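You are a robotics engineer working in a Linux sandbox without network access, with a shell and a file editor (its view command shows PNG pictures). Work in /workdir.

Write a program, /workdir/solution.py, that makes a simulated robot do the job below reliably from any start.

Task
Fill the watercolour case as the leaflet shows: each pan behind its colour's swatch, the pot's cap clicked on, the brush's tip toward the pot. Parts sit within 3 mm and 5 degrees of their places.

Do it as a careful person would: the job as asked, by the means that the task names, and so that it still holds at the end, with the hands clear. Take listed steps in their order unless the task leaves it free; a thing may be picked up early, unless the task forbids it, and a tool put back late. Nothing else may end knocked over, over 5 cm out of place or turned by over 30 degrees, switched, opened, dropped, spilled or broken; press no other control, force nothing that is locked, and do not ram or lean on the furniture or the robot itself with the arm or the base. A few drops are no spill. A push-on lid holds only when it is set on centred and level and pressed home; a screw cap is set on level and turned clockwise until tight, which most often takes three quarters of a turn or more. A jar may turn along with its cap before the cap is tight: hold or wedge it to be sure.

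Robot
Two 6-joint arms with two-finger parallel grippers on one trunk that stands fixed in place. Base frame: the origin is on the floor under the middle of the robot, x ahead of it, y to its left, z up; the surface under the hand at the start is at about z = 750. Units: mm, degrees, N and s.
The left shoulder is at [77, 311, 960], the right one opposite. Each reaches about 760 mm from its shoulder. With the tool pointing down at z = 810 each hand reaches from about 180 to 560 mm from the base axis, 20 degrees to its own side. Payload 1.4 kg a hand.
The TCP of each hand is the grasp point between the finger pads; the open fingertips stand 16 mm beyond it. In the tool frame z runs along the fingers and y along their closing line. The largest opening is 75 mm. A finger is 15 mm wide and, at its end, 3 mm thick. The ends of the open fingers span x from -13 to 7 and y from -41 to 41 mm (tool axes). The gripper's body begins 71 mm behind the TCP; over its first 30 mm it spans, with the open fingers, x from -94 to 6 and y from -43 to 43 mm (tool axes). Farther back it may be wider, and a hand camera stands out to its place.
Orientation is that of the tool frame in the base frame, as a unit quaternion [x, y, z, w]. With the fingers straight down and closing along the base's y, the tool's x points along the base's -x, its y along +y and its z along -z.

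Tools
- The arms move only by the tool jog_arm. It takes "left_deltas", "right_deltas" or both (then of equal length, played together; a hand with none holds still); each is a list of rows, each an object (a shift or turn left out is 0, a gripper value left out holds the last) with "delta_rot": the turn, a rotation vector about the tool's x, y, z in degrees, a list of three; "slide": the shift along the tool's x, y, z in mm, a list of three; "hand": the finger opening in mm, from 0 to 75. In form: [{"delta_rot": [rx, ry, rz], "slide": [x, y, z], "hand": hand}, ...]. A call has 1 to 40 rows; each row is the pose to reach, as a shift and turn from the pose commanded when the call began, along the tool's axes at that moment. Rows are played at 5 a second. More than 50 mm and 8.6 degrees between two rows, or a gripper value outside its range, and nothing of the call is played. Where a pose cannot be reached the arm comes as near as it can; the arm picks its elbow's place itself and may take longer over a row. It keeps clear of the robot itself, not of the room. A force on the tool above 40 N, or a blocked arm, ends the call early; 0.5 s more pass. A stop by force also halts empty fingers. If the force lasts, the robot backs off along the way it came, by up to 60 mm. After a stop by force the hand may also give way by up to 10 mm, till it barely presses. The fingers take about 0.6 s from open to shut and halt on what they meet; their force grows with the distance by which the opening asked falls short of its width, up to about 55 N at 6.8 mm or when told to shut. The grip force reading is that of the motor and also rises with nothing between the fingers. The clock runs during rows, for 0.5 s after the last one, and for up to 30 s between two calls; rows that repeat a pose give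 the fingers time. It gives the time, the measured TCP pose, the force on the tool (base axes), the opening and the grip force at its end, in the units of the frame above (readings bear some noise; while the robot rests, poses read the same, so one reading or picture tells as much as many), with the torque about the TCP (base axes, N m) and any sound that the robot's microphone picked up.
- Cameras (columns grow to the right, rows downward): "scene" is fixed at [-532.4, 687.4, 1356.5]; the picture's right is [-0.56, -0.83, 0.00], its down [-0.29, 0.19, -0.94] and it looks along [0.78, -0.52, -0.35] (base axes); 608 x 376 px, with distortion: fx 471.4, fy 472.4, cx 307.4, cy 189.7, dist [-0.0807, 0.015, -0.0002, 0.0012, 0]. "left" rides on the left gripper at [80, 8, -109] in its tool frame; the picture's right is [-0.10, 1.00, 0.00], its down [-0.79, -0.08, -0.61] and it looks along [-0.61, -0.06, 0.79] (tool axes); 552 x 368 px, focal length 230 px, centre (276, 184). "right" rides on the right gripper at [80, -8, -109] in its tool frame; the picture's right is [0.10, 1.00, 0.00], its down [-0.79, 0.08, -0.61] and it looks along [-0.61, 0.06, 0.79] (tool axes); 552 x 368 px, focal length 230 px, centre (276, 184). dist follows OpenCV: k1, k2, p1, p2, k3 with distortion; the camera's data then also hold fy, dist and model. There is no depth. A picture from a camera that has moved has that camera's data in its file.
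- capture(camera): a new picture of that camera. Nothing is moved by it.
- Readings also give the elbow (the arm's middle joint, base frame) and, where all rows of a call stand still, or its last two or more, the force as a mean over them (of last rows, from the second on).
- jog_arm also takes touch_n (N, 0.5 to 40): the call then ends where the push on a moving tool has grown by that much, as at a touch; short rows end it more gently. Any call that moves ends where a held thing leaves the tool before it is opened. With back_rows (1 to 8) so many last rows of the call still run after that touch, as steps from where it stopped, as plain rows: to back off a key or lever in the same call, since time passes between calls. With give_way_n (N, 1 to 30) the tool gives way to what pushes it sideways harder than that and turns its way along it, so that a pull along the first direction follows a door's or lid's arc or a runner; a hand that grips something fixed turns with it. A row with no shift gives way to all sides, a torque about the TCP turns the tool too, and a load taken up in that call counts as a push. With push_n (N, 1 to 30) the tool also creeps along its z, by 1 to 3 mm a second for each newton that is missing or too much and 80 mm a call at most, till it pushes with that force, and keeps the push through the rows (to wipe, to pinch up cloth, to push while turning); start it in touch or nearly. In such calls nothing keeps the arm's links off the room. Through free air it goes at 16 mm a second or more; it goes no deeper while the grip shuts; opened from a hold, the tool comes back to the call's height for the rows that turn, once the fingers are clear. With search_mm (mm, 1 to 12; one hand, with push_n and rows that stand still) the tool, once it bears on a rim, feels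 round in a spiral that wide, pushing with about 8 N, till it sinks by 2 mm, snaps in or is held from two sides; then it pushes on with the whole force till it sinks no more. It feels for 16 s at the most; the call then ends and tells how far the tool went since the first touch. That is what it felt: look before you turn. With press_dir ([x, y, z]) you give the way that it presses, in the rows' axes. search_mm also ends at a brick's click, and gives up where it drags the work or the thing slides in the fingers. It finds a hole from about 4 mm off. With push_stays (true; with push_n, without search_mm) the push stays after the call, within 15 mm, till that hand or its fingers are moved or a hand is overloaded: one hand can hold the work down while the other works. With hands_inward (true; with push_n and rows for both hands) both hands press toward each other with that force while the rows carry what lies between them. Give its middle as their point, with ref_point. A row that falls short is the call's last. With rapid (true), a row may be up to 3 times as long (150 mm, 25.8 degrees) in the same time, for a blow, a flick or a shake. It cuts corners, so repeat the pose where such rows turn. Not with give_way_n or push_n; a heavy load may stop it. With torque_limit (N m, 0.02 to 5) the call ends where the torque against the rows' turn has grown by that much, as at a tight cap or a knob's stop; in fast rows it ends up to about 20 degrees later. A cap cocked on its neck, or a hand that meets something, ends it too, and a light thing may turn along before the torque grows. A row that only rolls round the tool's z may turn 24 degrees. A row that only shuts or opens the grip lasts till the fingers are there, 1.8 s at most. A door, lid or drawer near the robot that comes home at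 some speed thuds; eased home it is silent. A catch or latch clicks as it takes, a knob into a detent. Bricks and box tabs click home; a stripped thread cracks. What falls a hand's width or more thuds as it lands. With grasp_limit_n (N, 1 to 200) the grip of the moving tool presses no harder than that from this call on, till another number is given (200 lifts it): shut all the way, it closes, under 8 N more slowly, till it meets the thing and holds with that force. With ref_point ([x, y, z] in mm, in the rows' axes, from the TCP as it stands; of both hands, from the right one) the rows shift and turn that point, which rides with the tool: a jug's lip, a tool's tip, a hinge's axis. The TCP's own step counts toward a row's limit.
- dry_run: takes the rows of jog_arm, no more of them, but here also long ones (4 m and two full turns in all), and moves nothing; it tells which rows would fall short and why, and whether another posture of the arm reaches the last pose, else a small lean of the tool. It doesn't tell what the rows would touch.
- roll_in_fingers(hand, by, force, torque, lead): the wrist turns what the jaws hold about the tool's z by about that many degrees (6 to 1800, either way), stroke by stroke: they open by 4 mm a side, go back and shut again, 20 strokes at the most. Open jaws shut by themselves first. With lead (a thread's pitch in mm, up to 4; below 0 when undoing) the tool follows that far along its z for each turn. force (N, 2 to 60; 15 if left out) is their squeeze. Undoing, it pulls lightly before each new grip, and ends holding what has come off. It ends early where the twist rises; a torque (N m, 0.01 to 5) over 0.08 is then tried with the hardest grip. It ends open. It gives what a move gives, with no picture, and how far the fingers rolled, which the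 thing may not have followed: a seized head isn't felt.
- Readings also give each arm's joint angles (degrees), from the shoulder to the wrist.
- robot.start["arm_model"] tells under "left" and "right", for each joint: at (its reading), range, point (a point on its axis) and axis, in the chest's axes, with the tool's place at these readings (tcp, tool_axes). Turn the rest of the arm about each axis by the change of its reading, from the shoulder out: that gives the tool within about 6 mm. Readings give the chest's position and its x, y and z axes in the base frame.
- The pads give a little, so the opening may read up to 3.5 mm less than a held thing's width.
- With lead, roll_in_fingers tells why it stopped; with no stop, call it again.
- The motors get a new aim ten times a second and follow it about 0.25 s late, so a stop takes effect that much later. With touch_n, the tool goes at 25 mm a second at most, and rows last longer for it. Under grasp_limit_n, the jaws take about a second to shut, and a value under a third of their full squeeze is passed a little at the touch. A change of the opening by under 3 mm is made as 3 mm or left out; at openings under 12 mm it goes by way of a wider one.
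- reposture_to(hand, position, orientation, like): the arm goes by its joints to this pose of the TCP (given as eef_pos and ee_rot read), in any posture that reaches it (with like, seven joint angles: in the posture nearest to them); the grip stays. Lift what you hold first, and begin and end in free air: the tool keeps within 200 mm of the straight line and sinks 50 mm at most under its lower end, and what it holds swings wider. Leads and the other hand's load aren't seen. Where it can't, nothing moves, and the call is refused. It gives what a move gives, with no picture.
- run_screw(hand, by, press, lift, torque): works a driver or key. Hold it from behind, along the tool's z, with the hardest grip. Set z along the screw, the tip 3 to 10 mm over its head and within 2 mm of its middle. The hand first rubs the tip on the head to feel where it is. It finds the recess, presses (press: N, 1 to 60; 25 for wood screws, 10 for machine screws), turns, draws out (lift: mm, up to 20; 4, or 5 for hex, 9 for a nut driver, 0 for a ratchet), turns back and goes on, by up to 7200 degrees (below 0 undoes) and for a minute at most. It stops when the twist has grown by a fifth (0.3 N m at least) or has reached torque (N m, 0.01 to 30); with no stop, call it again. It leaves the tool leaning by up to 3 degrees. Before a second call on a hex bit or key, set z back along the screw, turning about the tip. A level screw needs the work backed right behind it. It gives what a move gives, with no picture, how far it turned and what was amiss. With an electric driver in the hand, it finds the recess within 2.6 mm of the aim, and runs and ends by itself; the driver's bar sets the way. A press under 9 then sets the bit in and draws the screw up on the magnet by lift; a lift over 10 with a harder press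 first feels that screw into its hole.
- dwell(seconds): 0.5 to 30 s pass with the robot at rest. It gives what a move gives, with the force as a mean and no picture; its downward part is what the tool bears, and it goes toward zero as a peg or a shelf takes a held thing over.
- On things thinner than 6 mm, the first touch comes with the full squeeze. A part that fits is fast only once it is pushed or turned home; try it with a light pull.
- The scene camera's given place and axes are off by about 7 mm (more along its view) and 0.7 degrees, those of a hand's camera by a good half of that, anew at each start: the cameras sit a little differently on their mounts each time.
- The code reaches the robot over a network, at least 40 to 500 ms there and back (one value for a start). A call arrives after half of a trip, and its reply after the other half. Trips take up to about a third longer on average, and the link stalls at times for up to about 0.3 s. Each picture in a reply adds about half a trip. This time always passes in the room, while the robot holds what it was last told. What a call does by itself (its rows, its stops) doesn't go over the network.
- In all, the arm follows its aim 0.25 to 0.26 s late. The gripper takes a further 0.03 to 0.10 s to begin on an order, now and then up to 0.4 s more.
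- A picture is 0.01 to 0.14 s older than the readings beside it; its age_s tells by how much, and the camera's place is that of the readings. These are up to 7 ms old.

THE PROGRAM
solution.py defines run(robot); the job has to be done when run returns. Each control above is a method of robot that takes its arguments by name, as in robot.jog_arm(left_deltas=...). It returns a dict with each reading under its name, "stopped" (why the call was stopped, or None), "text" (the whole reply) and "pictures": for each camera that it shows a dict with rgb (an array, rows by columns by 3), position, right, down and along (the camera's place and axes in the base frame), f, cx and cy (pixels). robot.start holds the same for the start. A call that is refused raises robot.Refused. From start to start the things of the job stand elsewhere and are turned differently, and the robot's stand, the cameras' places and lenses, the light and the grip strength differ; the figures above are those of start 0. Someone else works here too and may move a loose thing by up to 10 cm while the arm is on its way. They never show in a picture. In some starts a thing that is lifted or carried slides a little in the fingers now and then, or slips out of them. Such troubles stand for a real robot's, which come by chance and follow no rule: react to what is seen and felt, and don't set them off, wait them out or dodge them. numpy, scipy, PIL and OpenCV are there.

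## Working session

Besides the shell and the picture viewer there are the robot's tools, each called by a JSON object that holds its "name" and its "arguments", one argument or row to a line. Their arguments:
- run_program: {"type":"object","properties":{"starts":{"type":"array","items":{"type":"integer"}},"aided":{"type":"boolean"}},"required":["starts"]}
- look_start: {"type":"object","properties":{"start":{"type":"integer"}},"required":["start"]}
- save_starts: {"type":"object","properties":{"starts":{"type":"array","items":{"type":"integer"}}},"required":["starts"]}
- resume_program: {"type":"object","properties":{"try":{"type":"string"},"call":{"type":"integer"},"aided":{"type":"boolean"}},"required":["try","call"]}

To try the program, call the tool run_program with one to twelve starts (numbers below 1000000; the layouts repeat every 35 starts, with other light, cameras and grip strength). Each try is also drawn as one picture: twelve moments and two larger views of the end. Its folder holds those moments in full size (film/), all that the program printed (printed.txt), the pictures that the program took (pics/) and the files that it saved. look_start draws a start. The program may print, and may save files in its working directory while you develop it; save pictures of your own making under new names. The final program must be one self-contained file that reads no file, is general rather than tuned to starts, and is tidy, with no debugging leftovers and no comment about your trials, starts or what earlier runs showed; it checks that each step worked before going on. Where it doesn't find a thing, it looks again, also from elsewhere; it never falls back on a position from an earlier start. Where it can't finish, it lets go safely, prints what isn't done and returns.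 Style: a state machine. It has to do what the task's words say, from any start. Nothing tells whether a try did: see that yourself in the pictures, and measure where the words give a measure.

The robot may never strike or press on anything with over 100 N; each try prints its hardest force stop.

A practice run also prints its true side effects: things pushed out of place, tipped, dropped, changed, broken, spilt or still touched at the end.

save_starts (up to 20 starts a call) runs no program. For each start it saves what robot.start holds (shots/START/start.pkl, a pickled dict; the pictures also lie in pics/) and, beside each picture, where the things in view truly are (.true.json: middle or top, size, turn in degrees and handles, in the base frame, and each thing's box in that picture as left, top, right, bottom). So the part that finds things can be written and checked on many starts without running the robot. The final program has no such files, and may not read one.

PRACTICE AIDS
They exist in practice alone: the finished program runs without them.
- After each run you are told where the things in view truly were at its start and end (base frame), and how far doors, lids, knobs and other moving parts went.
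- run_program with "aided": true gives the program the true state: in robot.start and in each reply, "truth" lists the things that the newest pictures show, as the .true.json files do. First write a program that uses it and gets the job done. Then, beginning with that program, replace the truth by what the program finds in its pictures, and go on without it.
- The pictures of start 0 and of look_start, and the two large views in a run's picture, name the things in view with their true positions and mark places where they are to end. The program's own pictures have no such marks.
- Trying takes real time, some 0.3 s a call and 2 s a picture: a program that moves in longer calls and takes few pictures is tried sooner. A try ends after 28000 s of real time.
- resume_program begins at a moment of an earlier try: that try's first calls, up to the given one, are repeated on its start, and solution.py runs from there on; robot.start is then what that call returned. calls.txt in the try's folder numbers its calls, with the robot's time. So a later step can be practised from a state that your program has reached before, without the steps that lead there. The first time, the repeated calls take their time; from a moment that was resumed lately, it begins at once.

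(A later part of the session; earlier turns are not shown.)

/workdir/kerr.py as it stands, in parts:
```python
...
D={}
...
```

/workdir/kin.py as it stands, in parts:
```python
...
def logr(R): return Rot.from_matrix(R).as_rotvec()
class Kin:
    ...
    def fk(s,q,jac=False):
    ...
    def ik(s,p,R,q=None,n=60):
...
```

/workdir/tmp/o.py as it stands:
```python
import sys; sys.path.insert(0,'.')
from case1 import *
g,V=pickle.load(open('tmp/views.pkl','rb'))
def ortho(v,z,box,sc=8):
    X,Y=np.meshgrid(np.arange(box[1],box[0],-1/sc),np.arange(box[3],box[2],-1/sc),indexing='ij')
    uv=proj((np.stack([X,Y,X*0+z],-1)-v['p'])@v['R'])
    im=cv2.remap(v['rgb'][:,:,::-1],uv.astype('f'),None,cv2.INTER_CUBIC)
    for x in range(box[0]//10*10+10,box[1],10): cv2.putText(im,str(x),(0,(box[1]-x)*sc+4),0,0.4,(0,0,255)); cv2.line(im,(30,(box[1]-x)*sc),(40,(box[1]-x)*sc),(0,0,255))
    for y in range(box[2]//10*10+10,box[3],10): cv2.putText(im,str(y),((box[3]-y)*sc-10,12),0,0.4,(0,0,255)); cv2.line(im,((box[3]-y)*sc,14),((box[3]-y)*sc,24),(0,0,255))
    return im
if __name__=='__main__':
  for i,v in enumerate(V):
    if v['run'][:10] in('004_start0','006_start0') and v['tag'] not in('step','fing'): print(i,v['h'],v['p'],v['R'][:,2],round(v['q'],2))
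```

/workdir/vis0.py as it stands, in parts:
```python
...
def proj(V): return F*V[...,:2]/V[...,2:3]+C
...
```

```bash
cd /workdir; cat > kfit.py <<'E'
from kerr import *
def feats(K,r,opt):
    qr=K.ik(r['pr'],r['Rr'],r['q'])[0]; p,R,Jm,P=K.fk(qr,True); Jd=Jm*np.r_[[np.pi/180]*3,1,1,1][:,None]
    A=Jm[3:].T; pts=[(P[2],1.2),(P[3],0.9),(p+R@[-44,0,-110],1.1)]
    tau=np.array([sum(m*A[j]@np.cross(c-P[j],[0,0,-9.8])/1000 for k,(c,m) in enumerate(pts) if k>=min(j-1,2)) for j in range(6)])
    cols=[Jd*3]
    if 'sag' in opt: cols.append(Jd*tau*np.array([0,.15,.15,.5,.5,.5]))
    if 'base' in opt: cols.append(np.vstack([np.eye(3),np.zeros((3,3))])*3)
    if 'tool' in opt: cols.append(np.vstack([R,np.zeros((3,3))])*3)
    if 'toolr' in opt: cols.append(np.vstack([np.zeros((3,3)),R])*1)
    if 'bl' in opt: cols.append(Jd*np.sign(r['q']-r['qp'])*0.15)
    if 'gain' in opt: cols.append(Jd*(r['q']-[30,45,70,50,95,30])/57*0.5)
    return np.hstack(cols)
for opt in (['base'],['sag','base'],['base','tool'],['sag','base','tool'],['sag','base','tool','toolr'],['sag','base','tool','toolr','bl'],['sag','base','tool','toolr','gain'],['sag','base','tool','toolr','bl','gain']):
    out=[]
    for (run,h),(K,rows) in D.items():
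        rows=[r for r in rows if r['tag']=='cal']
        A=np.array([feats(K,r,opt) for r in rows]); y=np.array([np.r_[r['pt']-r['pr'],np.degrees(logr(r['Rt']@r['Rr'].T))] for r in rows])
        W=1/np.array([.6,.6,.6,.15,.15,.15]); Aw=A*W[:,None]; yw=y*W
        def sol(idx): a=Aw[idx].reshape(-1,A.shape[2]); return np.linalg.solve(a.T@a+np.eye(A.shape[2]),a.T@yw[idx].ravel())
        n=len(rows); loo=np.array([y[i]-A[i]@sol([j for j in range(n) if j!=i]) for i in range(n)]); few=y[3:]-A[3:]@sol([0,1,2])
        out.append(np.r_[np.sqrt((loo**2).mean(0)),np.sqrt((few**2).mean(0))])
        if len(opt)==6: print(run,h,sol(list(range(n))))
    print(opt,np.mean(out,0))
E
OMP_NUM_THREADS=1 python3 kfit.py
```

```text
['base'] [0.76 0.92 1.16 0.2  0.22 0.14 0.99 1.14 1.36 0.24 0.29 0.17]
['sag', 'base'] [0.61 0.92 1.12 0.2  0.21 0.14 0.92 1.12 1.65 0.25 0.27 0.17]
['base', 'tool'] [0.67 0.94 1.15 0.2  0.22 0.13 1.32 1.22 1.37 0.24 0.29 0.17]
['sag', 'base', 'tool'] [0.61 0.93 1.13 0.2  0.21 0.14 1.3  1.23 1.73 0.25 0.28 0.17]
['sag', 'base', 'tool', 'toolr'] [0.6  0.93 1.13 0.19 0.22 0.13 1.67 1.38 1.71 0.36 0.63 0.18]
['sag', 'base', 'tool', 'toolr', 'bl'] [0.65 0.9  1.1  0.21 0.23 0.12 1.52 1.39 1.59 0.38 0.55 0.17]
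['sag', 'base', 'tool', 'toolr', 'gain'] [0.63 0.91 1.08 0.19 0.21 0.15 1.84 1.5  1.68 0.42 0.7  0.21]
006_start0 left [ 0.11  0.45 -0.37  1.32  0.4  -1.04  0.   -0.27 -0.02  1.36  0.05 -0.    3.88 -0.03 -0.47 -0.13  0.1  -0.12  0.02 -0.13  0.32 -0.39 -0.45  0.17  0.1  -0.37 -0.4  -0.19  0.87  0.    0.38 -0.23  0.06]
006_start0 right [-0.13  0.02  0.26 -0.1  -0.26 -0.18  0.    0.14 -0.52  2.82  0.7   0.    0.39 -0.15  0.61 -0.21 -0.11  0.29  0.25 -0.25 -0.03 -0.22 -1.23 -0.2   1.43 -0.71 -0.8  -0.32  0.52 -0.11 -0.27 -1.01  0.23]
006_start4 left [ 0.27 -0.43 -0.14  0.27  0.99 -0.35  0.    0.9   0.4   0.46 -0.35 -0.    0.68 -0.8  -0.67 -0.1  -0.01 -0.62 -0.09 -0.04  0.12 -0.19 -0.6  -0.35 -0.11 -0.48 -0.01 -0.11 -0.28  0.55 -0.02  0.47 -0.12]
006_start4 right [ 0.13 -0.12 -0.09 -0.23  0.58  0.25  0.    0.15  0.12  0.22  0.44 -0.   -1.53  0.3  -0.79 -0.37  0.17 -0.54 -0.01 -0.27  0.04 -0.09 -0.2   0.01 -0.02 -0.18 -0.25  0.12  0.42 -0.09 -0.66 -0.68  0.17]
006_start22 left [ 0.04  0.07 -0.75  0.18  0.17 -0.54  0.    0.5   0.82  0.16  0.22  0.   -1.54  0.23 -0.13 -0.24  0.   -0.17  0.05  0.16  0.18 -0.55  0.06  0.07 -0.07 -0.11 -0.4  -0.21 -0.38  0.6  -0.17 -0.36 -0.18]
006_start22 right [ 0.08 -0.25 -0.26  0.79  0.19 -0.1   0.    0.77  0.45  0.6   0.51 -0.    2.17 -0.74  0.05 -0.31  0.08 -0.07  0.02 -0.29 -0.05 -0.46 -0.17 -0.17 -0.34 -0.25 -0.54 -0.61 -0.89  0.23 -0.32 -0.73  0.1 ]
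['sag', 'base', 'tool', 'toolr', 'bl', 'gain'] [0.67 0.93 1.07 0.21 0.23 0.14 1.56 1.52 1.57 0.41 0.58 0.2 ]
```

```bash
cd /workdir; cat > tmp/col.py <<'E'
import sys; sys.path[:0]=['.','tmp']
from o import *
def sample(v,P):
    Vc=(P-v['p'])@v['R']
    if (Vc[:,2]<20).any(): return None
    uv=np.round(proj(Vc)).astype(int); ok=(uv[:,0]>=0)&(uv[:,0]<552)&(uv[:,1]>=0)&(uv[:,1]<368); uv=uv[ok]; uv=uv[v['mask'][uv[:,1],uv[:,0]]==0]
    if len(uv)<len(P)*0.5: return None
    return np.median(v['rgb'][uv[:,1],uv[:,0]],0)
G=np.array([[a,b,0] for a in np.linspace(-1,1,5) for b in np.linspace(-1,1,5)])
res={}
for v in V:
    if v['tag'] in ('step','fing'): continue
    for i,c,yaw in v['pans']:
        col=sample(v,np.r_[c,9.2]+G*[8,6,0]); a=np.linspace(0,6.28,30)
        mat=sample(v,np.r_[c,-8.7]+np.c_[np.cos(a),np.sin(a),0*a]*38)
        if col is None or mat is None: continue
        res.setdefault(i,{}).setdefault((v['run'],v['h']),[]).append(np.r_[col,mat])
for i in range(12):
    a=np.vstack([np.array(x) for x in res.get(i,{}).values()]); r=a[:,:3]/a[:,3:]*140
    print(NAMES[i],len(a),'rel',np.median(r,0).round(),r.min(0).round(),r.max(0).round(),'abs',np.median(a[:,:3],0),a[:,:3].min(0),a[:,:3].max(0))
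for k,x in res[10].items(): x=np.array(x); print(k,np.median(x,0),x[:,4].min(),x[:,4].max())
# views of the pot, cap, brush
def px(v,P): return proj((np.array(P,float)-v['p'])@v['R'])
for name,P in (('pot',[90,-215,10]),('cap',[90,-300,0]),('brush',[100,257,10]),('rests',[72,0,15]),('ring',[28,-102,5])):
    L=[]
    for k,v in enumerate(V):
        d=(P-v['p'])@v['R']
        if d[2]>20:
            u=np.round(proj(d)).astype(int)
            if 30<u[0]<520 and 20<u[1]<340 and v['mask'][u[1],u[0]]==0 and v['tag']!='step' and 'start0' in v['run']: L.append((round(d[2]),k,u.tolist(),v['p'].round().tolist()))
    print(name,sorted(L)[:5])
E
python3 tmp/col.py
```

```text
yellow 30 rel [249. 240.  63.] [192. 210.  41.] [303. 268. 104.] abs [242.5  218.5   46.25] [182. 164.  26.] [255. 254.  91.]
beige 46 rel [161. 166. 140.] [140. 141. 128.] [203. 183. 166.] abs [248.5 223.5 171. ] [200. 176. 124.] [255. 255. 254.]
orange 8 rel [241. 130.  61.] [209. 114.  48.] [258. 132.  83.] abs [202.5 103.   46. ] [186.  97.  32.] [248. 136.  80.]
red 20 rel [185. 144. 128.] [151.  61.  59.] [229. 197. 211.] abs [252.  182.  171.5] [222.  64.  55.] [255. 248. 237.]
pink 30 rel [198. 141. 189.] [140. 115. 150.] [251. 159. 208.] abs [254.  152.5 190.5] [206. 102. 147.] [255. 239. 251.]
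purple 26 rel [123.  73. 178.] [ 84.  61. 150.] [139.  79. 205.] abs [119.5  61.5 142.5] [76. 43. 98.] [150.  93. 168.]
blue 39 rel [ 85. 113. 211.] [ 56.  97. 168.] [156. 190. 290.] abs [ 97. 130. 234.] [ 66. 102. 184.] [237. 232. 255.]
teal 19 rel [ 65. 168. 179.] [ 38. 147. 129.] [ 85. 182. 199.] abs [ 51.5 160.  147. ] [ 32. 124. 119.] [103. 175. 166.]
green 10 rel [ 93. 154.  65.] [ 78. 134.  53.] [ 95. 173.  74.] abs [ 79.5 132.5  47.5] [ 63. 106.  38.] [105. 149.  70.]
brown 46 rel [129.  82.  64.] [118.  72.  48.] [147. 135. 137.] abs [158.    95.25  67.5 ] [136.  75.  42.] [238. 203. 186.]
grey 22 rel [145. 151. 169.] [140. 144. 160.] [158. 169. 195.] abs [139.  138.  135.5] [88. 93. 92.] [181. 163. 156.]
black 34 rel [125. 126. 133.] [65. 65. 69.] [147. 147. 150.] abs [189. 181. 177.] [86. 81. 79.] [255. 255. 255.]
('004_start0', 'right') [114.5  119.5  121.5  107.25 105.5   95.5 ] 98.0 113.0
('006_start0', 'left') [150.  149.  150.  142.5 133.  118.5] 132.5 152.0
('006_start0', 'right') [119.   124.   125.75 111.25 109.75  99.  ] 103.5 116.0
('006_start4', 'left') [101.  107.  105.   93.5  91.5  81.5] 77.0 103.5
('006_start4', 'right') [118. 113. 111. 115. 104.  91.] 104.0 104.0
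('006_start22', 'left') [178.  161.  151.  173.  149.5 127. ] 142.5 153.0
('006_start22', 'right') [135.5  135.   131.   134.75 127.5  110.  ] 114.0 145.0
pot [(201, 68, [72, 63], [-143.0, -140.0, 163.0]), (206, 12, [123, 141], [-74.0, -91.0, 152.0]), (238, 11, [140, 183], [-97.0, -91.0, 172.0]), (247, 73, [121, 167], [-134.0, -110.0, 176.0]), (254, 62, [37, 99], [-210.0, -91.0, 205.0])]
cap [(234, 73, [34, 139], [-134.0, -110.0, 176.0]), (240, 11, [60, 169], [-97.0, -91.0, 172.0]), (263, 66, [66, 98], [-213.0, -246.0, 203.0]), (296, 10, [98, 171], [-138.0, -92.0, 212.0]), (296, 20, [38, 194], [-234.0, -74.0, 156.0])]
brush [(232, 4, [398, 159], [-90.0, 145.0, 155.0]), (259, 2, [414, 173], [-127.0, 116.0, 154.0]), (283, 27, [429, 141], [-210.0, 265.0, 160.0]), (293, 28, [401, 173], [-191.0, 143.0, 128.0]), (298, 65, [455, 158], [-163.0, 49.0, 188.0])]
rests [(187, 70, [198, 92], [-59.0, -97.0, 149.0]), (203, 12, [365, 154], [-74.0, -91.0, 152.0]), (216, 64, [138, 105], [-72.0, -139.0, 184.0]), (222, 4, [138, 190], [-90.0, 145.0, 155.0]), (242, 22, [143, 171], [-147.0, 52.0, 181.0])]
ring [(157, 57, [136, 61], [-94.0, -92.0, 165.0]), (165, 12, [251, 90], [-74.0, -91.0, 152.0]), (170, 59, [68, 98], [-136.0, -126.0, 175.0]), (193, 60, [202, 123], [-115.0, -165.0, 144.0]), (196, 58, [98, 138], [-162.0, -109.0, 169.0])]
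```

```bash
cd /workdir && ls -la && cat kin.py explib.py
```

```text
total 104
drwxr-xr-x  7 agent agent 4096 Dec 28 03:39 .
drwxr-xr-x 22 root  root  4096 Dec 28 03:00 ..
-rw-r--r--  1 agent agent 3686 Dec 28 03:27 ba0.py
-rw-r--r--  1 agent agent 5264 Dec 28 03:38 case1.py
-rw-r--r--  1 agent agent  552 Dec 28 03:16 crop.py
-rw-r--r--  1 agent agent 1285 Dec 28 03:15 e1.py
-rw-r--r--  1 agent agent 1185 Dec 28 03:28 e2.py
-rw-r--r--  1 agent agent 1489 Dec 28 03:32 e3.py
-rw-r--r--  1 agent agent 1894 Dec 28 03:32 explib.py
-rw-r--r--  1 agent agent 1825 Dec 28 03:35 fing0.py
-rw-r--r--  1 agent agent 2851 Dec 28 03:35 fing1.py
-rw-r--r--  1 agent agent 1729 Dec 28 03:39 kerr.py
-rw-r--r--  1 agent agent 1757 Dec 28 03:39 kfit.py
-rw-r--r--  1 agent agent 1968 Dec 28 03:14 kin.py
-rw-r--r--  1 agent agent  423 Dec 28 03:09 mont.py
drwxr-xr-x  2 agent agent 4096 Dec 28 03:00 pics
drwxr-xr-x  8 agent agent 4096 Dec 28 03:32 runs
drwxr-xr-x 42 agent agent 4096 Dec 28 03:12 shots
-rw-r--r--  1 agent agent  433 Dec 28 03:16 show.py
-rw-r--r--  1 agent agent 5351 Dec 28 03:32 solution.py
drwxr-xr-x  3 agent agent 4096 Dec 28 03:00 start0
drwxr-xr-x  2 agent agent 4096 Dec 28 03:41 tmp
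-rw-r--r--  1 agent agent 1244 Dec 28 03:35 vis0.py
-rw-r--r--  1 agent agent 3687 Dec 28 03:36 vis1.py
import numpy as np
from scipy.spatial.transform import Rotation as Rot
J=[0,1,3,4,5,6]
def rod(v):
    t=np.linalg.norm(v)
    if t<1e-12: return np.eye(3)
    k=v/t; K=np.array([[0,-k[2],k[1]],[k[2],0,-k[0]],[-k[1],k[0],0]])
    return np.eye(3)+np.sin(t)*K+(1-np.cos(t))*K@K
def logr(R): return Rot.from_matrix(R).as_rotvec()
class Kin:
    def __init__(s,start,h):
        m=start['arm_model'][h]
        C=np.array(start['chest axes']).T; c=np.array(start['chest position'])
        s.q0=np.array(m['at'])[J]; s.rng=np.array(m['range'])[J]
        s.pt=np.array(m['point'])[J]@C.T+c
        a=np.array(m['axis'])[J]@C.T; s.ax=a/np.linalg.norm(a,axis=1)[:,None]
        s.p0=C@np.array(m['tcp'])+c
        s.R0=Rot.from_matrix(C@np.array(m['tool_axes']).T).as_matrix()
    def fk(s,q,jac=False):
        R=np.eye(3); t=np.zeros(3); P=[];A=[]
        for i in range(6):
            P.append(R@s.pt[i]+t);A.append(R@s.ax[i])
            Ri=rod(s.ax[i]*np.radians(q[i]-s.q0[i]))
            t=R@(s.pt[i]-Ri@s.pt[i])+t; R=R@Ri
        p=R@s.p0+t; R=R@s.R0
        if not jac: return p,R
        P=np.array(P);A=np.array(A)
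        return p,R,np.vstack([np.cross(A,p-P).T,A.T]),P
    def ik(s,p,R,q=None,n=60):
        q=np.array([0,50,60,50,90,0.]) if q is None else np.array(q,float)
        W=np.array([1,1,1,200,200,200.])
        for i in range(n):
            pp,RR,Jm,_=s.fk(q,True)
            e=np.r_[p-pp,logr(R@RR.T)]*W
            if np.linalg.norm(e)<0.02: break
            A=Jm*W[:,None]
            d=np.degrees(np.linalg.solve(A.T@A+np.eye(6)*30,A.T@e))
            d*=min(1,20/np.abs(d).max())
            q=np.clip(q+d,s.rng[:,0],s.rng[:,1])
        return q,np.linalg.norm(e)
DOWN=np.diag([-1.,1,-1])
def orient(yaw,pitch=0,side=0):
    # yaw about z; pitch: fingers point away from the camera side; side: about tool x
    return rod(np.array([0,0,np.radians(yaw)]))@DOWN@rod(np.array([0,np.radians(-pitch),0]))@rod(np.array([np.radians(side),0,0]))
import pickle
np.set_printoptions(precision=2,suppress=True,linewidth=200)
class Ex:
    def __init__(s,robot):
        s.r=robot; s.last=robot.start; s.log=[]
        s.K={h:Kin(robot.start,h) for h in['left','right']} if 'arm_model' in robot.start else None
        s.cmd={h:s.pose(h) for h in['left','right']}
        s.shots=[]
    def pose(s,h):
        return np.array(s.last[h+'_eef_pos'],float),Rot.from_quat(s.last[h+'_ee_rot']).as_matrix()
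    def move(s,h,p,R,hand=None,step=35,astep=7,hold=0,verbose=None,**kw):
        p=np.array(p,float)
        p0,R0=s.cmd[h]; w=logr(R0.T@R); d=R0.T@(p-p0)
        n=int(max(1,np.ceil(np.linalg.norm(d)/step),np.ceil(np.degrees(np.linalg.norm(w))/astep)))
        rows=[]
        for i in list(range(1,n+1))+[n]*hold:
            r={'slide':(d*i/n).tolist(),'delta_rot':np.degrees(w*i/n).tolist()}
            if hand is not None: r['hand']=hand
            rows.append(r)
        s.last=s.r.jog_arm(**{h+'_deltas':rows},**kw)
        s.cmd[h]=(p,R)
        pm,Rm=s.pose(h)
        if s.last['stopped'] or 'out of reach' in s.last['text']: s.cmd[h]=(pm,Rm); print('RESYNC',s.last['stopped'])
        if verbose or s.last['stopped']: print(s.last['text'])
        if verbose is not None: print(h,'t',s.last['clock'],'cmd',p,'err',pm-p,np.degrees(logr(Rm@R.T)),'F',s.last[h+'_force'],'w',s.last[h+'_grip_width'],'pics',list(s.last.get('pictures',{})))
        s.log.append(dict(h=h,p=p,R=R,rep={k:v for k,v in s.last.items() if k!='pictures'}))
        return s.last
    def cap(s,c,tag=''):
        o=s.r.capture(camera=c); pic=o['pictures'][c]
        s.shots.append(dict(cam=c,tag=tag,pic=pic,rep={k:v for k,v in o.items() if k!='pictures'},last={k:v for k,v in s.last.items() if k!='pictures'}))
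        return o
    def save(s):
        pickle.dump(dict(log=s.log,shots=s.shots,start={k:v for k,v in s.r.start.items()}),open('exp.pkl','wb'))
```

```bash
cd /workdir && cat vis0.py vis1.py case1.py
```

```text
import numpy as np, cv2
from kin import *
F=229.9; C=np.array([275.5,183.5])
def proj(V): return F*V[...,:2]/V[...,2:3]+C
def prep(rgb): return cv2.GaussianBlur(rgb.astype(np.float32),(0,0),0.6)
def seek(img,uv,n,hint,reach,gmin=6):
    """offset along n of the best edge, and its strength"""
    s=np.arange(-reach-1,reach+1.01,0.5)
    t=np.stack([-n[:,1],n[:,0]],1)
    prof=0
    for k in (-1,0,1):
        q=(uv+k*t)[:,None]+s[None,:,None]*n[:,None]
        prof=prof+cv2.remap(img,q.astype(np.float32),None,cv2.INTER_LINEAR,borderMode=cv2.BORDER_REPLICATE)/3
    g=prof[:,2:]-prof[:,:-2]; s=s[1:-1]
    G=np.where(np.any(hint!=0,1)[:,None],np.einsum('nsc,nc->ns',g,hint),np.linalg.norm(g,axis=2))
    mid=G[:,1:-1]
    peak=(mid>=G[:,:-2])&(mid>G[:,2:])&(mid>gmin)
    sc=np.where(peak,np.sqrt(np.abs(mid))*np.exp(-0.5*(s[1:-1]/reach)**2),0)
    j=sc.argmax(1); i=np.arange(len(j))
    a,b,c=G[i,j],G[i,j+1],G[i,j+2]
    off=s[j+1]+0.25*(a-c)/np.minimum(a-2*b+c,-1e-6)
    ok=sc[i,j]>0
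    return np.where(ok,off,0),np.where(ok,b,0)
def normals(V,T,O):
    uv=proj(V); t=proj(V+0.1*T)-uv; t/=np.linalg.norm(t,axis=1)[:,None]+1e-12
    n=np.stack([-t[:,1],t[:,0]],1)
    return uv,n*np.where(np.sum((proj(V+0.1*O)-uv)*n,1)<0,-1,1)[:,None]
from vis0 import *
import pickle,json,itertools
np.set_printoptions(precision=2,suppress=True,linewidth=200)
NAMES='yellow beige orange red pink purple blue teal green brown grey black'.split()
RGB=np.array([[238,226,70],[214,188,138],[240,142,62],[220,55,52],[238,130,190],[122,58,165],[75,100,205],[70,188,188],[98,166,72],[128,84,66],[135,146,160],[55,55,58]],float)
WHITE=np.array([225,225,220.]); WOOD=np.array([185,135,85.]); MAT=np.array([140,142,135.])
def unit(v): v=np.asarray(v,float); return v/np.linalg.norm(v,axis=-1,keepdims=True)
def mount(h):
    s=1 if h=='left' else -1
    a=unit([-0.6095,-0.0598*s,0.7905]); r=np.array([-0.0977*s,0.9952,0]); r=unit(r-a*(a@r))
    return np.array([80,8.*s,-108.8]),np.array([r,np.cross(a,r),a]).T
def grip_mask(h,w,x=np.zeros(6),margin=4):
    p,R=mount(h); p=p+x[:3]; R=R@rod(np.radians(x[3:6])); m=np.zeros((368,552),'u1')
    for s in (1,-1):
        pts=np.array([[6,0,16],[6,2.8,16],[6,7.9,-12],[6,21.5,-44],[6,24,-60],[6,24,-75],[-43,0,-44],[-3.4,0,16]])+[0,w/2,0]; pts[:,1]*=s
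        cv2.fillPoly(m,[np.round(proj((pts-p)@R)).astype(np.int32)],1)
    pts=np.array([[6,-62,-56],[6,62,-56],[6,70,-130],[6,-70,-130]]); cv2.fillPoly(m,[np.round(proj((pts-p)@R)).astype(np.int32)],1)
    return cv2.dilate(m,np.ones((2*margin+1,)*2,'u1'))
def blobs(rgb,mask):
    hsv=cv2.cvtColor(cv2.GaussianBlur(rgb,(0,0),0.8),cv2.COLOR_RGB2HSV_FULL).astype(float); H=hsv[...,0]*360/256; S=hsv[...,1]/255; V=hsv[...,2]
    out=[]
    for i,(h,dh,s) in {0:(56,9,.35),3:(0,10,.5),4:(328,16,.2),5:(278,20,.3),6:(228,16,.3),7:(178,22,.25),8:(103,25,.25)}.items():
        m=((np.abs((H-h+180)%360-180)<dh)&(S>s)&(V>50)&(mask==0)).astype('u1')
        n,l,st,c=cv2.connectedComponentsWithStats(m)
        for k in sorted(range(1,n),key=lambda k:-st[k,4])[:5]:
            if st[k,4]>=10: out.append((i,c[k]))
    return out
SW=np.array([[-6 if i<6 else -76,113-32.1*(i%6),0.] for i in range(12)])
def coarse(rgb,mask,Rc):
    """camera pose in the case frame from swatch blobs; Rc is the read camera orientation"""
    B=blobs(rgb,mask); 
    if len(B)<4: return None
    ids=np.array([b[0] for b in B]); uv=np.array([b[1] for b in B]); d=np.c_[(uv-C)/F,np.ones(len(B))]@Rc.T
    g=d[:,:2]/np.maximum(-d[:,2:],0.05); z=g@[1,1j]; m=SW[ids,:2]@[1,1j]; best=(0,)
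    for a,b in itertools.combinations(range(len(B)),2):
        if ids[a]==ids[b]: continue
        k=(m[a]-m[b])/(z[a]-z[b])
        if not 40<abs(k)<450: continue
        e=np.abs(m[a]+k*(z-z[a])-m); sc=sum(max(0,1-e[ids==i].min()/25) for i in set(ids))
        if sc>best[0]: best=(sc,k,m[a]-k*z[a],e)
    if best[0]<2.8: return None
    _,k,t,e=best; p0=np.array([t.real,t.imag,abs(k)]); R0=rod(np.array([0,0,np.angle(k)]))@Rc
    use=[np.where(ids==i)[0][e[ids==i].argmin()] for i in set(ids) if e[ids==i].min()<25]
    from scipy.optimize import least_squares
    f=lambda x:np.r_[(proj((SW[ids[use]]-p0-x[:3])@rod(np.radians(x[3:]))@R0)-uv[use]).ravel()/1.0,x[3:5]/3]
    x=least_squares(f,np.zeros(6),loss='cauchy',f_scale=2,max_nfev=40).x
    return p0+x[:3],rod(np.radians(x[3:]))@R0
def hidden(eye,P,boxes,margin=0.6,short=2.5):
    D=P-eye; L=np.linalg.norm(D,axis=1); inv=1/np.where(np.abs(D)<1e-9,1e-9,D)
    B=np.asarray(boxes,float); a=(B[None,:,0]-margin-eye)*inv[:,None]; b=(B[None,:,1]+margin-eye)*inv[:,None]
    t0=np.minimum(a,b).max(2); t1=np.maximum(a,b).min(2)
    return (t0<t1)&(t0<(1-short/L)[:,None])&(t1>0)
def seg(a,b,o,hint,cls,step=4,trim=1.5):
    a,b=np.array(a,float),np.array(b,float); L=np.linalg.norm(b-a); t=(b-a)/L
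    n=int(round(L/step))+1
    s=np.linspace(trim,L-trim,n)
    return np.c_[a+s[:,None]*t,np.tile(np.r_[t,o,unit(hint),cls],(n,1))]
from vis1 import *
from scipy.optimize import least_squares
PN='xb xf y0 pitch sw sh hx hy th hf zf px py pz df cx cy'.split()
g0=np.array([-7.7,-77.6,113.08,32.06,12.9,5.22,91.95,140.1,5.7,5.55,8.6,18.4,12.0,17.8,0,0,0])
def case_edges(g,eye,pans):
    xb,xf,y0,pitch,sw,sh,hx,hy,th,hf,zf,px,py,pz=g[:14]; E=[]
    def rect(c,yaw,a,b,hint,cls,na,nb):
        u=np.array([np.cos(yaw),np.sin(yaw),0]); v=np.array([-u[1],u[0],0])
        for o,t,l,m,n in ((u,v,a,b,nb),(-u,v,a,b,nb),(v,u,b,a,na),(-v,u,b,a,na)):
            s=np.linspace(-m+2,m-2,n); E.append(np.c_[c+o*l+s[:,None]*t,np.tile(np.r_[t,o,unit(hint),cls],(n,1))])
    for i in range(12): rect(np.array([xb if i<6 else xf,y0-pitch*(i%6),0]),0,sh,sw,WHITE-RGB[i],0,3,6)
    for i,c,yaw in pans: rect(np.r_[c,pz-zf],yaw,px,py,WHITE-RGB[i],7,8,5)
    Z=np.array([0,0,1.])
    for o,l,m in (([1,0,0],hx,hy),([-1,0,0],hx,hy),([0,1,0],hy,hx),([0,-1,0],hy,hx)):
        o=np.array(o,float); t=np.cross(Z,o); s=np.linspace(-m+9,m-9,30)[:,None]*t
        def add(d,z,out,hint,cls): E.append(np.c_[o*d+z*Z+s,np.tile(np.r_[t,out,unit(hint),cls],(30,1))])
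        if eye@o>(92 if abs(o[0]) else 140): add(l,-zf,-Z,[-0.2,0.4,1],1); add(l,hf,-Z,[-1,-0.8,-0.5],2)
        else: add(l,hf,o,[-1,0,1],3)
        if eye@o<(86 if abs(o[0]) else 134): add(l-th,0,-o,[1,1,1],4); add(l-th,hf,-Z,[-1,-0.8,-0.5],5)
        else: add(l-th,hf,-o,WHITE-WOOD,6)
    return np.vstack(E)
BOX=[[[-92,-140,-8],[-86,140,6]],[[86,-140,-8],[92,140,6]],[[-92,134,-8],[92,140,6]],[[-92,-140,-8],[92,-134,6]],[[1,-65,0],[49,131,5]],[[-69,-65,0],[-21,131,5]],
 [[2,-127,0],[54,-77,10]],[[-69,-129,0],[-17,-75,8]]]+[[[58,y-3,0],[86,y+3,22]] for y in (89,49,-41,-106)]
def load(runs):
    V=[]
    for run in runs:
        d=pickle.load(open(f'runs/{run}/exp.pkl','rb')); s0=int(run.split('start')[1])
        T={}
        for c in ('scene','left','right'):
            for t in json.load(open(f'shots/{s0}/pics/000_{c}.true.json'))['things']: T[t['name']]=t
        cc=np.array(T['mop brush']['centre'])-[100,257,10]
        pans=[(NAMES.index(n.split()[0]),np.array(t['centre'][:2])-cc[:2],np.radians(t['yaw']+90)) for n,t in T.items() if 'pan' in n and (t['centre'][0]-cc[0]) in (0,-80) and abs(t['centre'][1]-cc[1]) in (195,262,329)]
        for s in d['shots']:
            if s['cam']=='scene': continue
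            p=s['pic']; h=s['cam']; Rc=Rot.from_matrix(np.array([p['right'],p['down'],p['along']]).T).as_matrix()
            V.append(dict(run=run,h=h,rgb=p['rgb'],pc=np.array(p['position']),Rc=Rc,cc=cc,pans=pans,last=s['last'],tag=s['tag'],mask=grip_mask(h,s['last'][h+'_grip_width'],margin=14)))
    return V
def track(v,g,p,R,reaches=(5,3,2,1.5)):
    img=prep(v['rgb'])
    for r in reaches:
        eye=p.copy(); E=case_edges(g,eye,v['pans']); Vc=(E[:,:3]-p)@R
        ok=Vc[:,2]>20; Vc[~ok,2]=20
        uv,n=normals(Vc,E[:,3:6]@R,E[:,6:9]@R); iu=np.clip(np.round(uv).astype(int),0,[551,367])
        hid=hidden(p,E[:,:3],BOX); hid[(E[:,12]>0)&(E[:,12]<7),:4]=False
        ok&=(uv[:,0]>4)&(uv[:,0]<547)&(uv[:,1]>4)&(uv[:,1]<363)&(v['mask'][iu[:,1],iu[:,0]]==0)&~hid.any(1)
        off,st=seek(img,uv,n,E[:,9:12],r); seen=ok.sum(); ok&=st>0; tgt=(uv+n*off[:,None])[ok]; n=n[ok]
        if ok.sum()<60: return None
        W=np.where(np.isin(E[ok,12],(0,7)),1,0.4)
        f=lambda x:W*np.sum((proj((E[ok,:3]-p-x[:3])@rod(np.radians(x[3:]))@R)-tgt)*n,1)/0.3
        o=least_squares(f,np.zeros(6),loss='cauchy',max_nfev=10); p=p+o.x[:3]; R=rod(np.radians(o.x[3:]))@R
    return dict(p=p,R=R,eye=eye,ok=ok,tgt=tgt,n=n,W=W,cls=E[ok,12],q=(np.abs(o.fun/W)*0.3<0.8).sum()/seen)
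if __name__=='__main__':
    V=load(['004_start0','006_start0','006_start4','006_start22']); good=[]
    for v in V:
        c=coarse(v['rgb'],v['mask'],v['Rc']); t=track(v,g0,*c) if c else None
        if t and t['q']>0.6: v.update(t); good.append(v)
        else: print('fail',v['run'],v['h'],v['tag'],t and t['q'])
    print(len(good),len(V)); g=g0.copy(); use=[v for v in good if v['tag']!='step']
    for it in range(0):
        H=np.zeros((len(g),)*2); b=np.zeros(len(g)); allr=[];allc=[]
        for v in use:
            def f(g,x):
                Vc=(case_edges(g,v['eye'],v['pans'])[v['ok'],:3]-v['p']-x[:3])@rod(np.radians(x[3:6]))@v['R']
                return v['W']*np.sum((C+g[15:17]+(proj(Vc)-C)*(1+g[14]/100)-v['tgt'])*v['n'],1)/0.3
            r=f(g,np.zeros(6)); Jg=np.array([(f(g+1e-4*e,np.zeros(6))-r)/1e-4 for e in np.eye(len(g))]).T; Jx=np.array([(f(g,1e-4*e)-r)/1e-4 for e in np.eye(6)]).T
            w=np.sqrt(1/(1+r**2))[:,None]; Jg*=w; Jx*=w; Jg-=Jx@np.linalg.lstsq(Jx,Jg,rcond=None)[0]
            H+=Jg.T@Jg; b+=Jg.T@(r*w[:,0]); allr.append(r*0.3/v['W']); allc.append(v['cls'])
        dg=-np.linalg.solve(H,b); print('free',dict(zip(PN,np.round(g+dg,2).tolist())))
        g[:14]-=np.linalg.solve(H[:14,:14],b[:14])*1.3; print(dict(zip(PN,np.round(g,2).tolist())))
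        r=np.concatenate(allr); c=np.concatenate(allc); print([(k,int((c==k).sum()),round(float(np.median(r[c==k])),2),round(float(np.median(abs(r[c==k]))),2)) for k in range(8)])
        for v in use: v.update(track(v,g,v['p'],v['R'],(2,1.5)))
    for v in good: v.update(track(v,g,v['p'],v['R'],(2,1.5)))
    pickle.dump((g,good),open('tmp/views.pkl','wb'))
```

```bash
cd /workdir && cat fing1.py kfit.py tmp/o.py e3.py; cat show.py crop.py
```

```text
from vis0 import *
from fing0 import mount,data
import pickle
from scipy.optimize import least_squares
from scipy.sparse import lil_matrix
ZK=np.array([16,2,-12,-22,-42.]); XK=np.array([-5,-25,-45,-60.])
g0=np.r_[6,16, 2.5,4.5,6.8,11,21.5, 16,-6,-27,-39, 0.0,0.04]
def model(g,w):
    xe,zt=g[:2]; P=[];T=[];O=[]
    for s in (1,-1):
        zk=ZK+zt-16
        out=np.c_[zk*0+xe,s*(w/2+g[2:7]),zk]
        fl=np.c_[XK,s*(w/2+g[11]+g[12]*(zt-g[7:11])),g[7:11]]
        tip=np.array([[xe,s*(w/2+g[2]/2-0.3),zt],[xe,s*(w/2+g[2]/2+0.3),zt]])
        for L,o,n in ((out,[0,s,0],6),(fl,[0,-s,0],6),(tip,[0,0,1],3)):
            for a,b in zip(L[:-1],L[1:]):
                for u in (np.arange(n)+0.5)/n:
                    P.append(a+(b-a)*u);T.append((b-a)/np.linalg.norm(b-a));O.append(o)
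    return np.array(P),np.array(T),np.array(O,float)
ng=data[-1][0]+1
X=np.zeros((ng,7)); g=g0.copy()
imgs=[prep(d[3]) for d in data]
def tocam(h,x):
    p,R=mount(h); return p+x[:3],R@rod(np.radians(x[3:6]))
SIG=np.array([3,3,3,.3,.3,.3,.3])
def fit1(k,x,reaches):
    _,h,w,_=data[k]; P,T,O=model(g,w)
    for r in reaches:
        p,R=tocam(h,x); uv,n=normals((P-p)@R,T@R,O@R)
        off,st=seek(imgs[k],uv,n,np.ones((len(P),3))/3**.5,r,12); ok=st>0
        tgt=uv+n*off[:,None]
        def f(x):
            p,R=tocam(h,x); return np.r_[((np.sum((proj((P-p)@R)-tgt)*n,1)+x[6])/0.4)[ok],x/SIG]
        x=least_squares(f,x,loss='soft_l1',max_nfev=15).x
    return x,(tgt,n,ok)
for it in range(4):
    obs=[]
    for k in range(len(data)):
        x,o=fit1(k,X[data[k][0]].copy(),(16,12,6,3) if it==0 else (3,2)); obs.append(o); X[data[k][0]]=x
    def res(z):
        g=z[:len(g0)]; XX=z[len(g0):].reshape(-1,7); r=[]; cache={}
        for (gi,h,w,_),(tgt,n,ok) in zip(data,obs):
            w=round(w,1)
            if w not in cache: cache[w]=model(g,w)[0]
            p,R=tocam(h,XX[gi]); r.append(((np.sum((proj((cache[w]-p)@R)-tgt)*n,1)+XX[gi,6])/0.4)[ok])
        return np.r_[np.concatenate(r),(XX/SIG).ravel(),(g-g0)/np.r_[2,2,[3]*9,1,.05]]
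    z=np.r_[g,X.ravel()]
    for _ in range(3):
        r=res(z); Jm=np.zeros((len(r),len(z)))
        for j in range(len(g0)): d=z.copy(); d[j]+=1e-4; Jm[:,j]=(res(d)-r)/1e-4
        own=np.r_[np.concatenate([[d[0]]*o[2].sum() for d,o in zip(data,obs)]),np.repeat(np.arange(ng),7),[-1]*len(g0)].astype(int)
        for j in range(7):
            d=z.copy(); d[len(g0)+j::7]+=1e-4; c=(res(d)-r)/1e-4; m=own>=0
            Jm[np.where(m)[0],len(g0)+own[m]*7+j]=c[m]
        W=1/(1+(r/1.5)**2); W[-ng*7-len(g0):]=1
        z-=np.linalg.solve(Jm.T@(Jm*W[:,None]),Jm.T@(W*r))
    g=z[:len(g0)]; X=z[len(g0):].reshape(-1,7)
    print(g,np.median(abs(r))*0.4,X.mean(0),X.std(0))
print(X[:6])
for k in range(24): print(data[k][:3],fit1(k,X[data[k][0]]*0,(16,12,6,3,2))[0])
pickle.dump((g,X),open('tmp/fing.pkl','wb'))
from kerr import *
def feats(K,r,opt):
    qr=K.ik(r['pr'],r['Rr'],r['q'])[0]; p,R,Jm,P=K.fk(qr,True); Jd=Jm*np.r_[[np.pi/180]*3,1,1,1][:,None]
    A=Jm[3:].T; pts=[(P[2],1.2),(P[3],0.9),(p+R@[-44,0,-110],1.1)]
    tau=np.array([sum(m*A[j]@np.cross(c-P[j],[0,0,-9.8])/1000 for k,(c,m) in enumerate(pts) if k>=min(j-1,2)) for j in range(6)])
    cols=[Jd*3]
    if 'sag' in opt: cols.append(Jd*tau*np.array([0,.15,.15,.5,.5,.5]))
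    if 'base' in opt: cols.append(np.vstack([np.eye(3),np.zeros((3,3))])*3)
    if 'tool' in opt: cols.append(np.vstack([R,np.zeros((3,3))])*3)
    if 'toolr' in opt: cols.append(np.vstack([np.zeros((3,3)),R])*1)
    if 'bl' in opt: cols.append(Jd*np.sign(r['q']-r['qp'])*0.15)
    if 'gain' in opt: cols.append(Jd*(r['q']-[30,45,70,50,95,30])/57*0.5)
    return np.hstack(cols)
for opt in (['base'],['sag','base'],['base','tool'],['sag','base','tool'],['sag','base','tool','toolr'],['sag','base','tool','toolr','bl'],['sag','base','tool','toolr','gain'],['sag','base','tool','toolr','bl','gain']):
    out=[]
    for (run,h),(K,rows) in D.items():
        rows=[r for r in rows if r['tag']=='cal']
        A=np.array([feats(K,r,opt) for r in rows]); y=np.array([np.r_[r['pt']-r['pr'],np.degrees(logr(r['Rt']@r['Rr'].T))] for r in rows])
        W=1/np.array([.6,.6,.6,.15,.15,.15]); Aw=A*W[:,None]; yw=y*W
        def sol(idx): a=Aw[idx].reshape(-1,A.shape[2]); return np.linalg.solve(a.T@a+np.eye(A.shape[2]),a.T@yw[idx].ravel())
        n=len(rows); loo=np.array([y[i]-A[i]@sol([j for j in range(n) if j!=i]) for i in range(n)]); few=y[3:]-A[3:]@sol([0,1,2])
        out.append(np.r_[np.sqrt((loo**2).mean(0)),np.sqrt((few**2).mean(0))])
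        if len(opt)==6: print(run,h,sol(list(range(n))))
    print(opt,np.mean(out,0))
import sys; sys.path.insert(0,'.')
from case1 import *
g,V=pickle.load(open('tmp/views.pkl','rb'))
def ortho(v,z,box,sc=8):
    X,Y=np.meshgrid(np.arange(box[1],box[0],-1/sc),np.arange(box[3],box[2],-1/sc),indexing='ij')
    uv=proj((np.stack([X,Y,X*0+z],-1)-v['p'])@v['R'])
    im=cv2.remap(v['rgb'][:,:,::-1],uv.astype('f'),None,cv2.INTER_CUBIC)
    for x in range(box[0]//10*10+10,box[1],10): cv2.putText(im,str(x),(0,(box[1]-x)*sc+4),0,0.4,(0,0,255)); cv2.line(im,(30,(box[1]-x)*sc),(40,(box[1]-x)*sc),(0,0,255))
    for y in range(box[2]//10*10+10,box[3],10): cv2.putText(im,str(y),((box[3]-y)*sc-10,12),0,0.4,(0,0,255)); cv2.line(im,((box[3]-y)*sc,14),((box[3]-y)*sc,24),(0,0,255))
    return im
if __name__=='__main__':
  for i,v in enumerate(V):
    if v['run'][:10] in('004_start0','006_start0') and v['tag'] not in('step','fing'): print(i,v['h'],v['p'],v['R'][:,2],round(v['q'],2))
def run(robot):
    e=Ex(robot)
    T={t['name']:t for t in robot.start['truth']} if isinstance(robot.start['truth'],list) else {t['name']:t for t in robot.start['truth']['things']}
    b=T['mop brush']['centre']; cx,cy=b[0]-100,b[1]-257
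    rng=np.random.default_rng(int(robot.start['left_eef_pos'][0]*10))
    for h,sg in (('left',1),('right',-1)):
        for w in (75,50,27,0,75):
            e.move(h,[380,cy+sg*150,900],orient(0,10),hand=w,hold=4); e.cap(h,'fing')
        n=0
        while n<20:
            p=np.array([cx+rng.uniform(-130,90),cy+sg*rng.uniform(-60,230),rng.uniform(830,900)])
            R=orient(rng.uniform(-65,65)-sg*15,rng.uniform(0,35),rng.uniform(-8,8))
            q,err=e.K[h].ik(p,R,np.array(e.last[h+'_joint angles'])[J])
            if err>0.5 or q[2]<30 or abs(q[3])>82 or abs(q[5])>105: continue
            cam=p+R@[80,0,-109]; a=R@[-0.61,0,0.79]; v=np.array([cx-30,cy+20,768])-cam
            if a@v/np.linalg.norm(v)<0.8 or (R@[0.79,0,0.61])@v<-10: continue
            e.move(h,p,R,hold=2); e.cap(h,'cal'); n+=1
        if h=='left':
            p=np.array([cx+10,cy+80,830.]); R=orient(0,32)
            e.move(h,p+[-20,20,20],R); e.move(h,p,R,hold=2); e.cap(h,'step')
            for ax in range(3):
                for st in (1,1,1,-1,-1,-1,-1,1):
                    p=p+np.eye(3)[ax]*st
                    e.move(h,p,R,hold=2); e.cap(h,'step')
            e.move(h,p+[-50,0,60],R)
        e.move(h,[300,sg*400,950],orient(0,0))
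    e.save()
import sys,cv2,numpy as np
out=sys.argv[1]; sc=float(sys.argv[2]); nc=int(sys.argv[3]); ims=[]
for f in sys.argv[4:]:
    im=cv2.imread(f); im=cv2.resize(im,(int(552*sc),int(368*sc)),interpolation=cv2.INTER_CUBIC)
    cv2.putText(im,f.split('/')[-1][:-4],(5,20),0,0.6,(0,0,255),2); ims.append(im)
while len(ims)%nc: ims.append(np.zeros_like(ims[0]))
cv2.imwrite(out,np.vstack([np.hstack(ims[i:i+nc]) for i in range(0,len(ims),nc)]))
import sys,cv2,numpy as np
# crop.py out file x0 y0 x1 y1 scale
f=sys.argv[2]; x0,y0,x1,y1=map(int,sys.argv[3:7]); s=int(sys.argv[7])
im=cv2.resize(cv2.imread(f)[y0:y1,x0:x1],None,fx=s,fy=s,interpolation=cv2.INTER_CUBIC)
for x in range((x0+19)//20*20,x1,20):
    X=int((x-x0+0.5)*s); cv2.line(im,(X,0),(X,8),(0,0,255),1); cv2.putText(im,str(x),(X-12,20),0,0.4,(0,0,255),1)
for y in range((y0+19)//20*20,y1,20):
    Y=int((y-y0+0.5)*s); cv2.line(im,(0,Y),(8,Y),(0,0,255),1); cv2.putText(im,str(y),(10,Y+4),0,0.4,(0,0,255),1)
cv2.imwrite(sys.argv[1],im)
```

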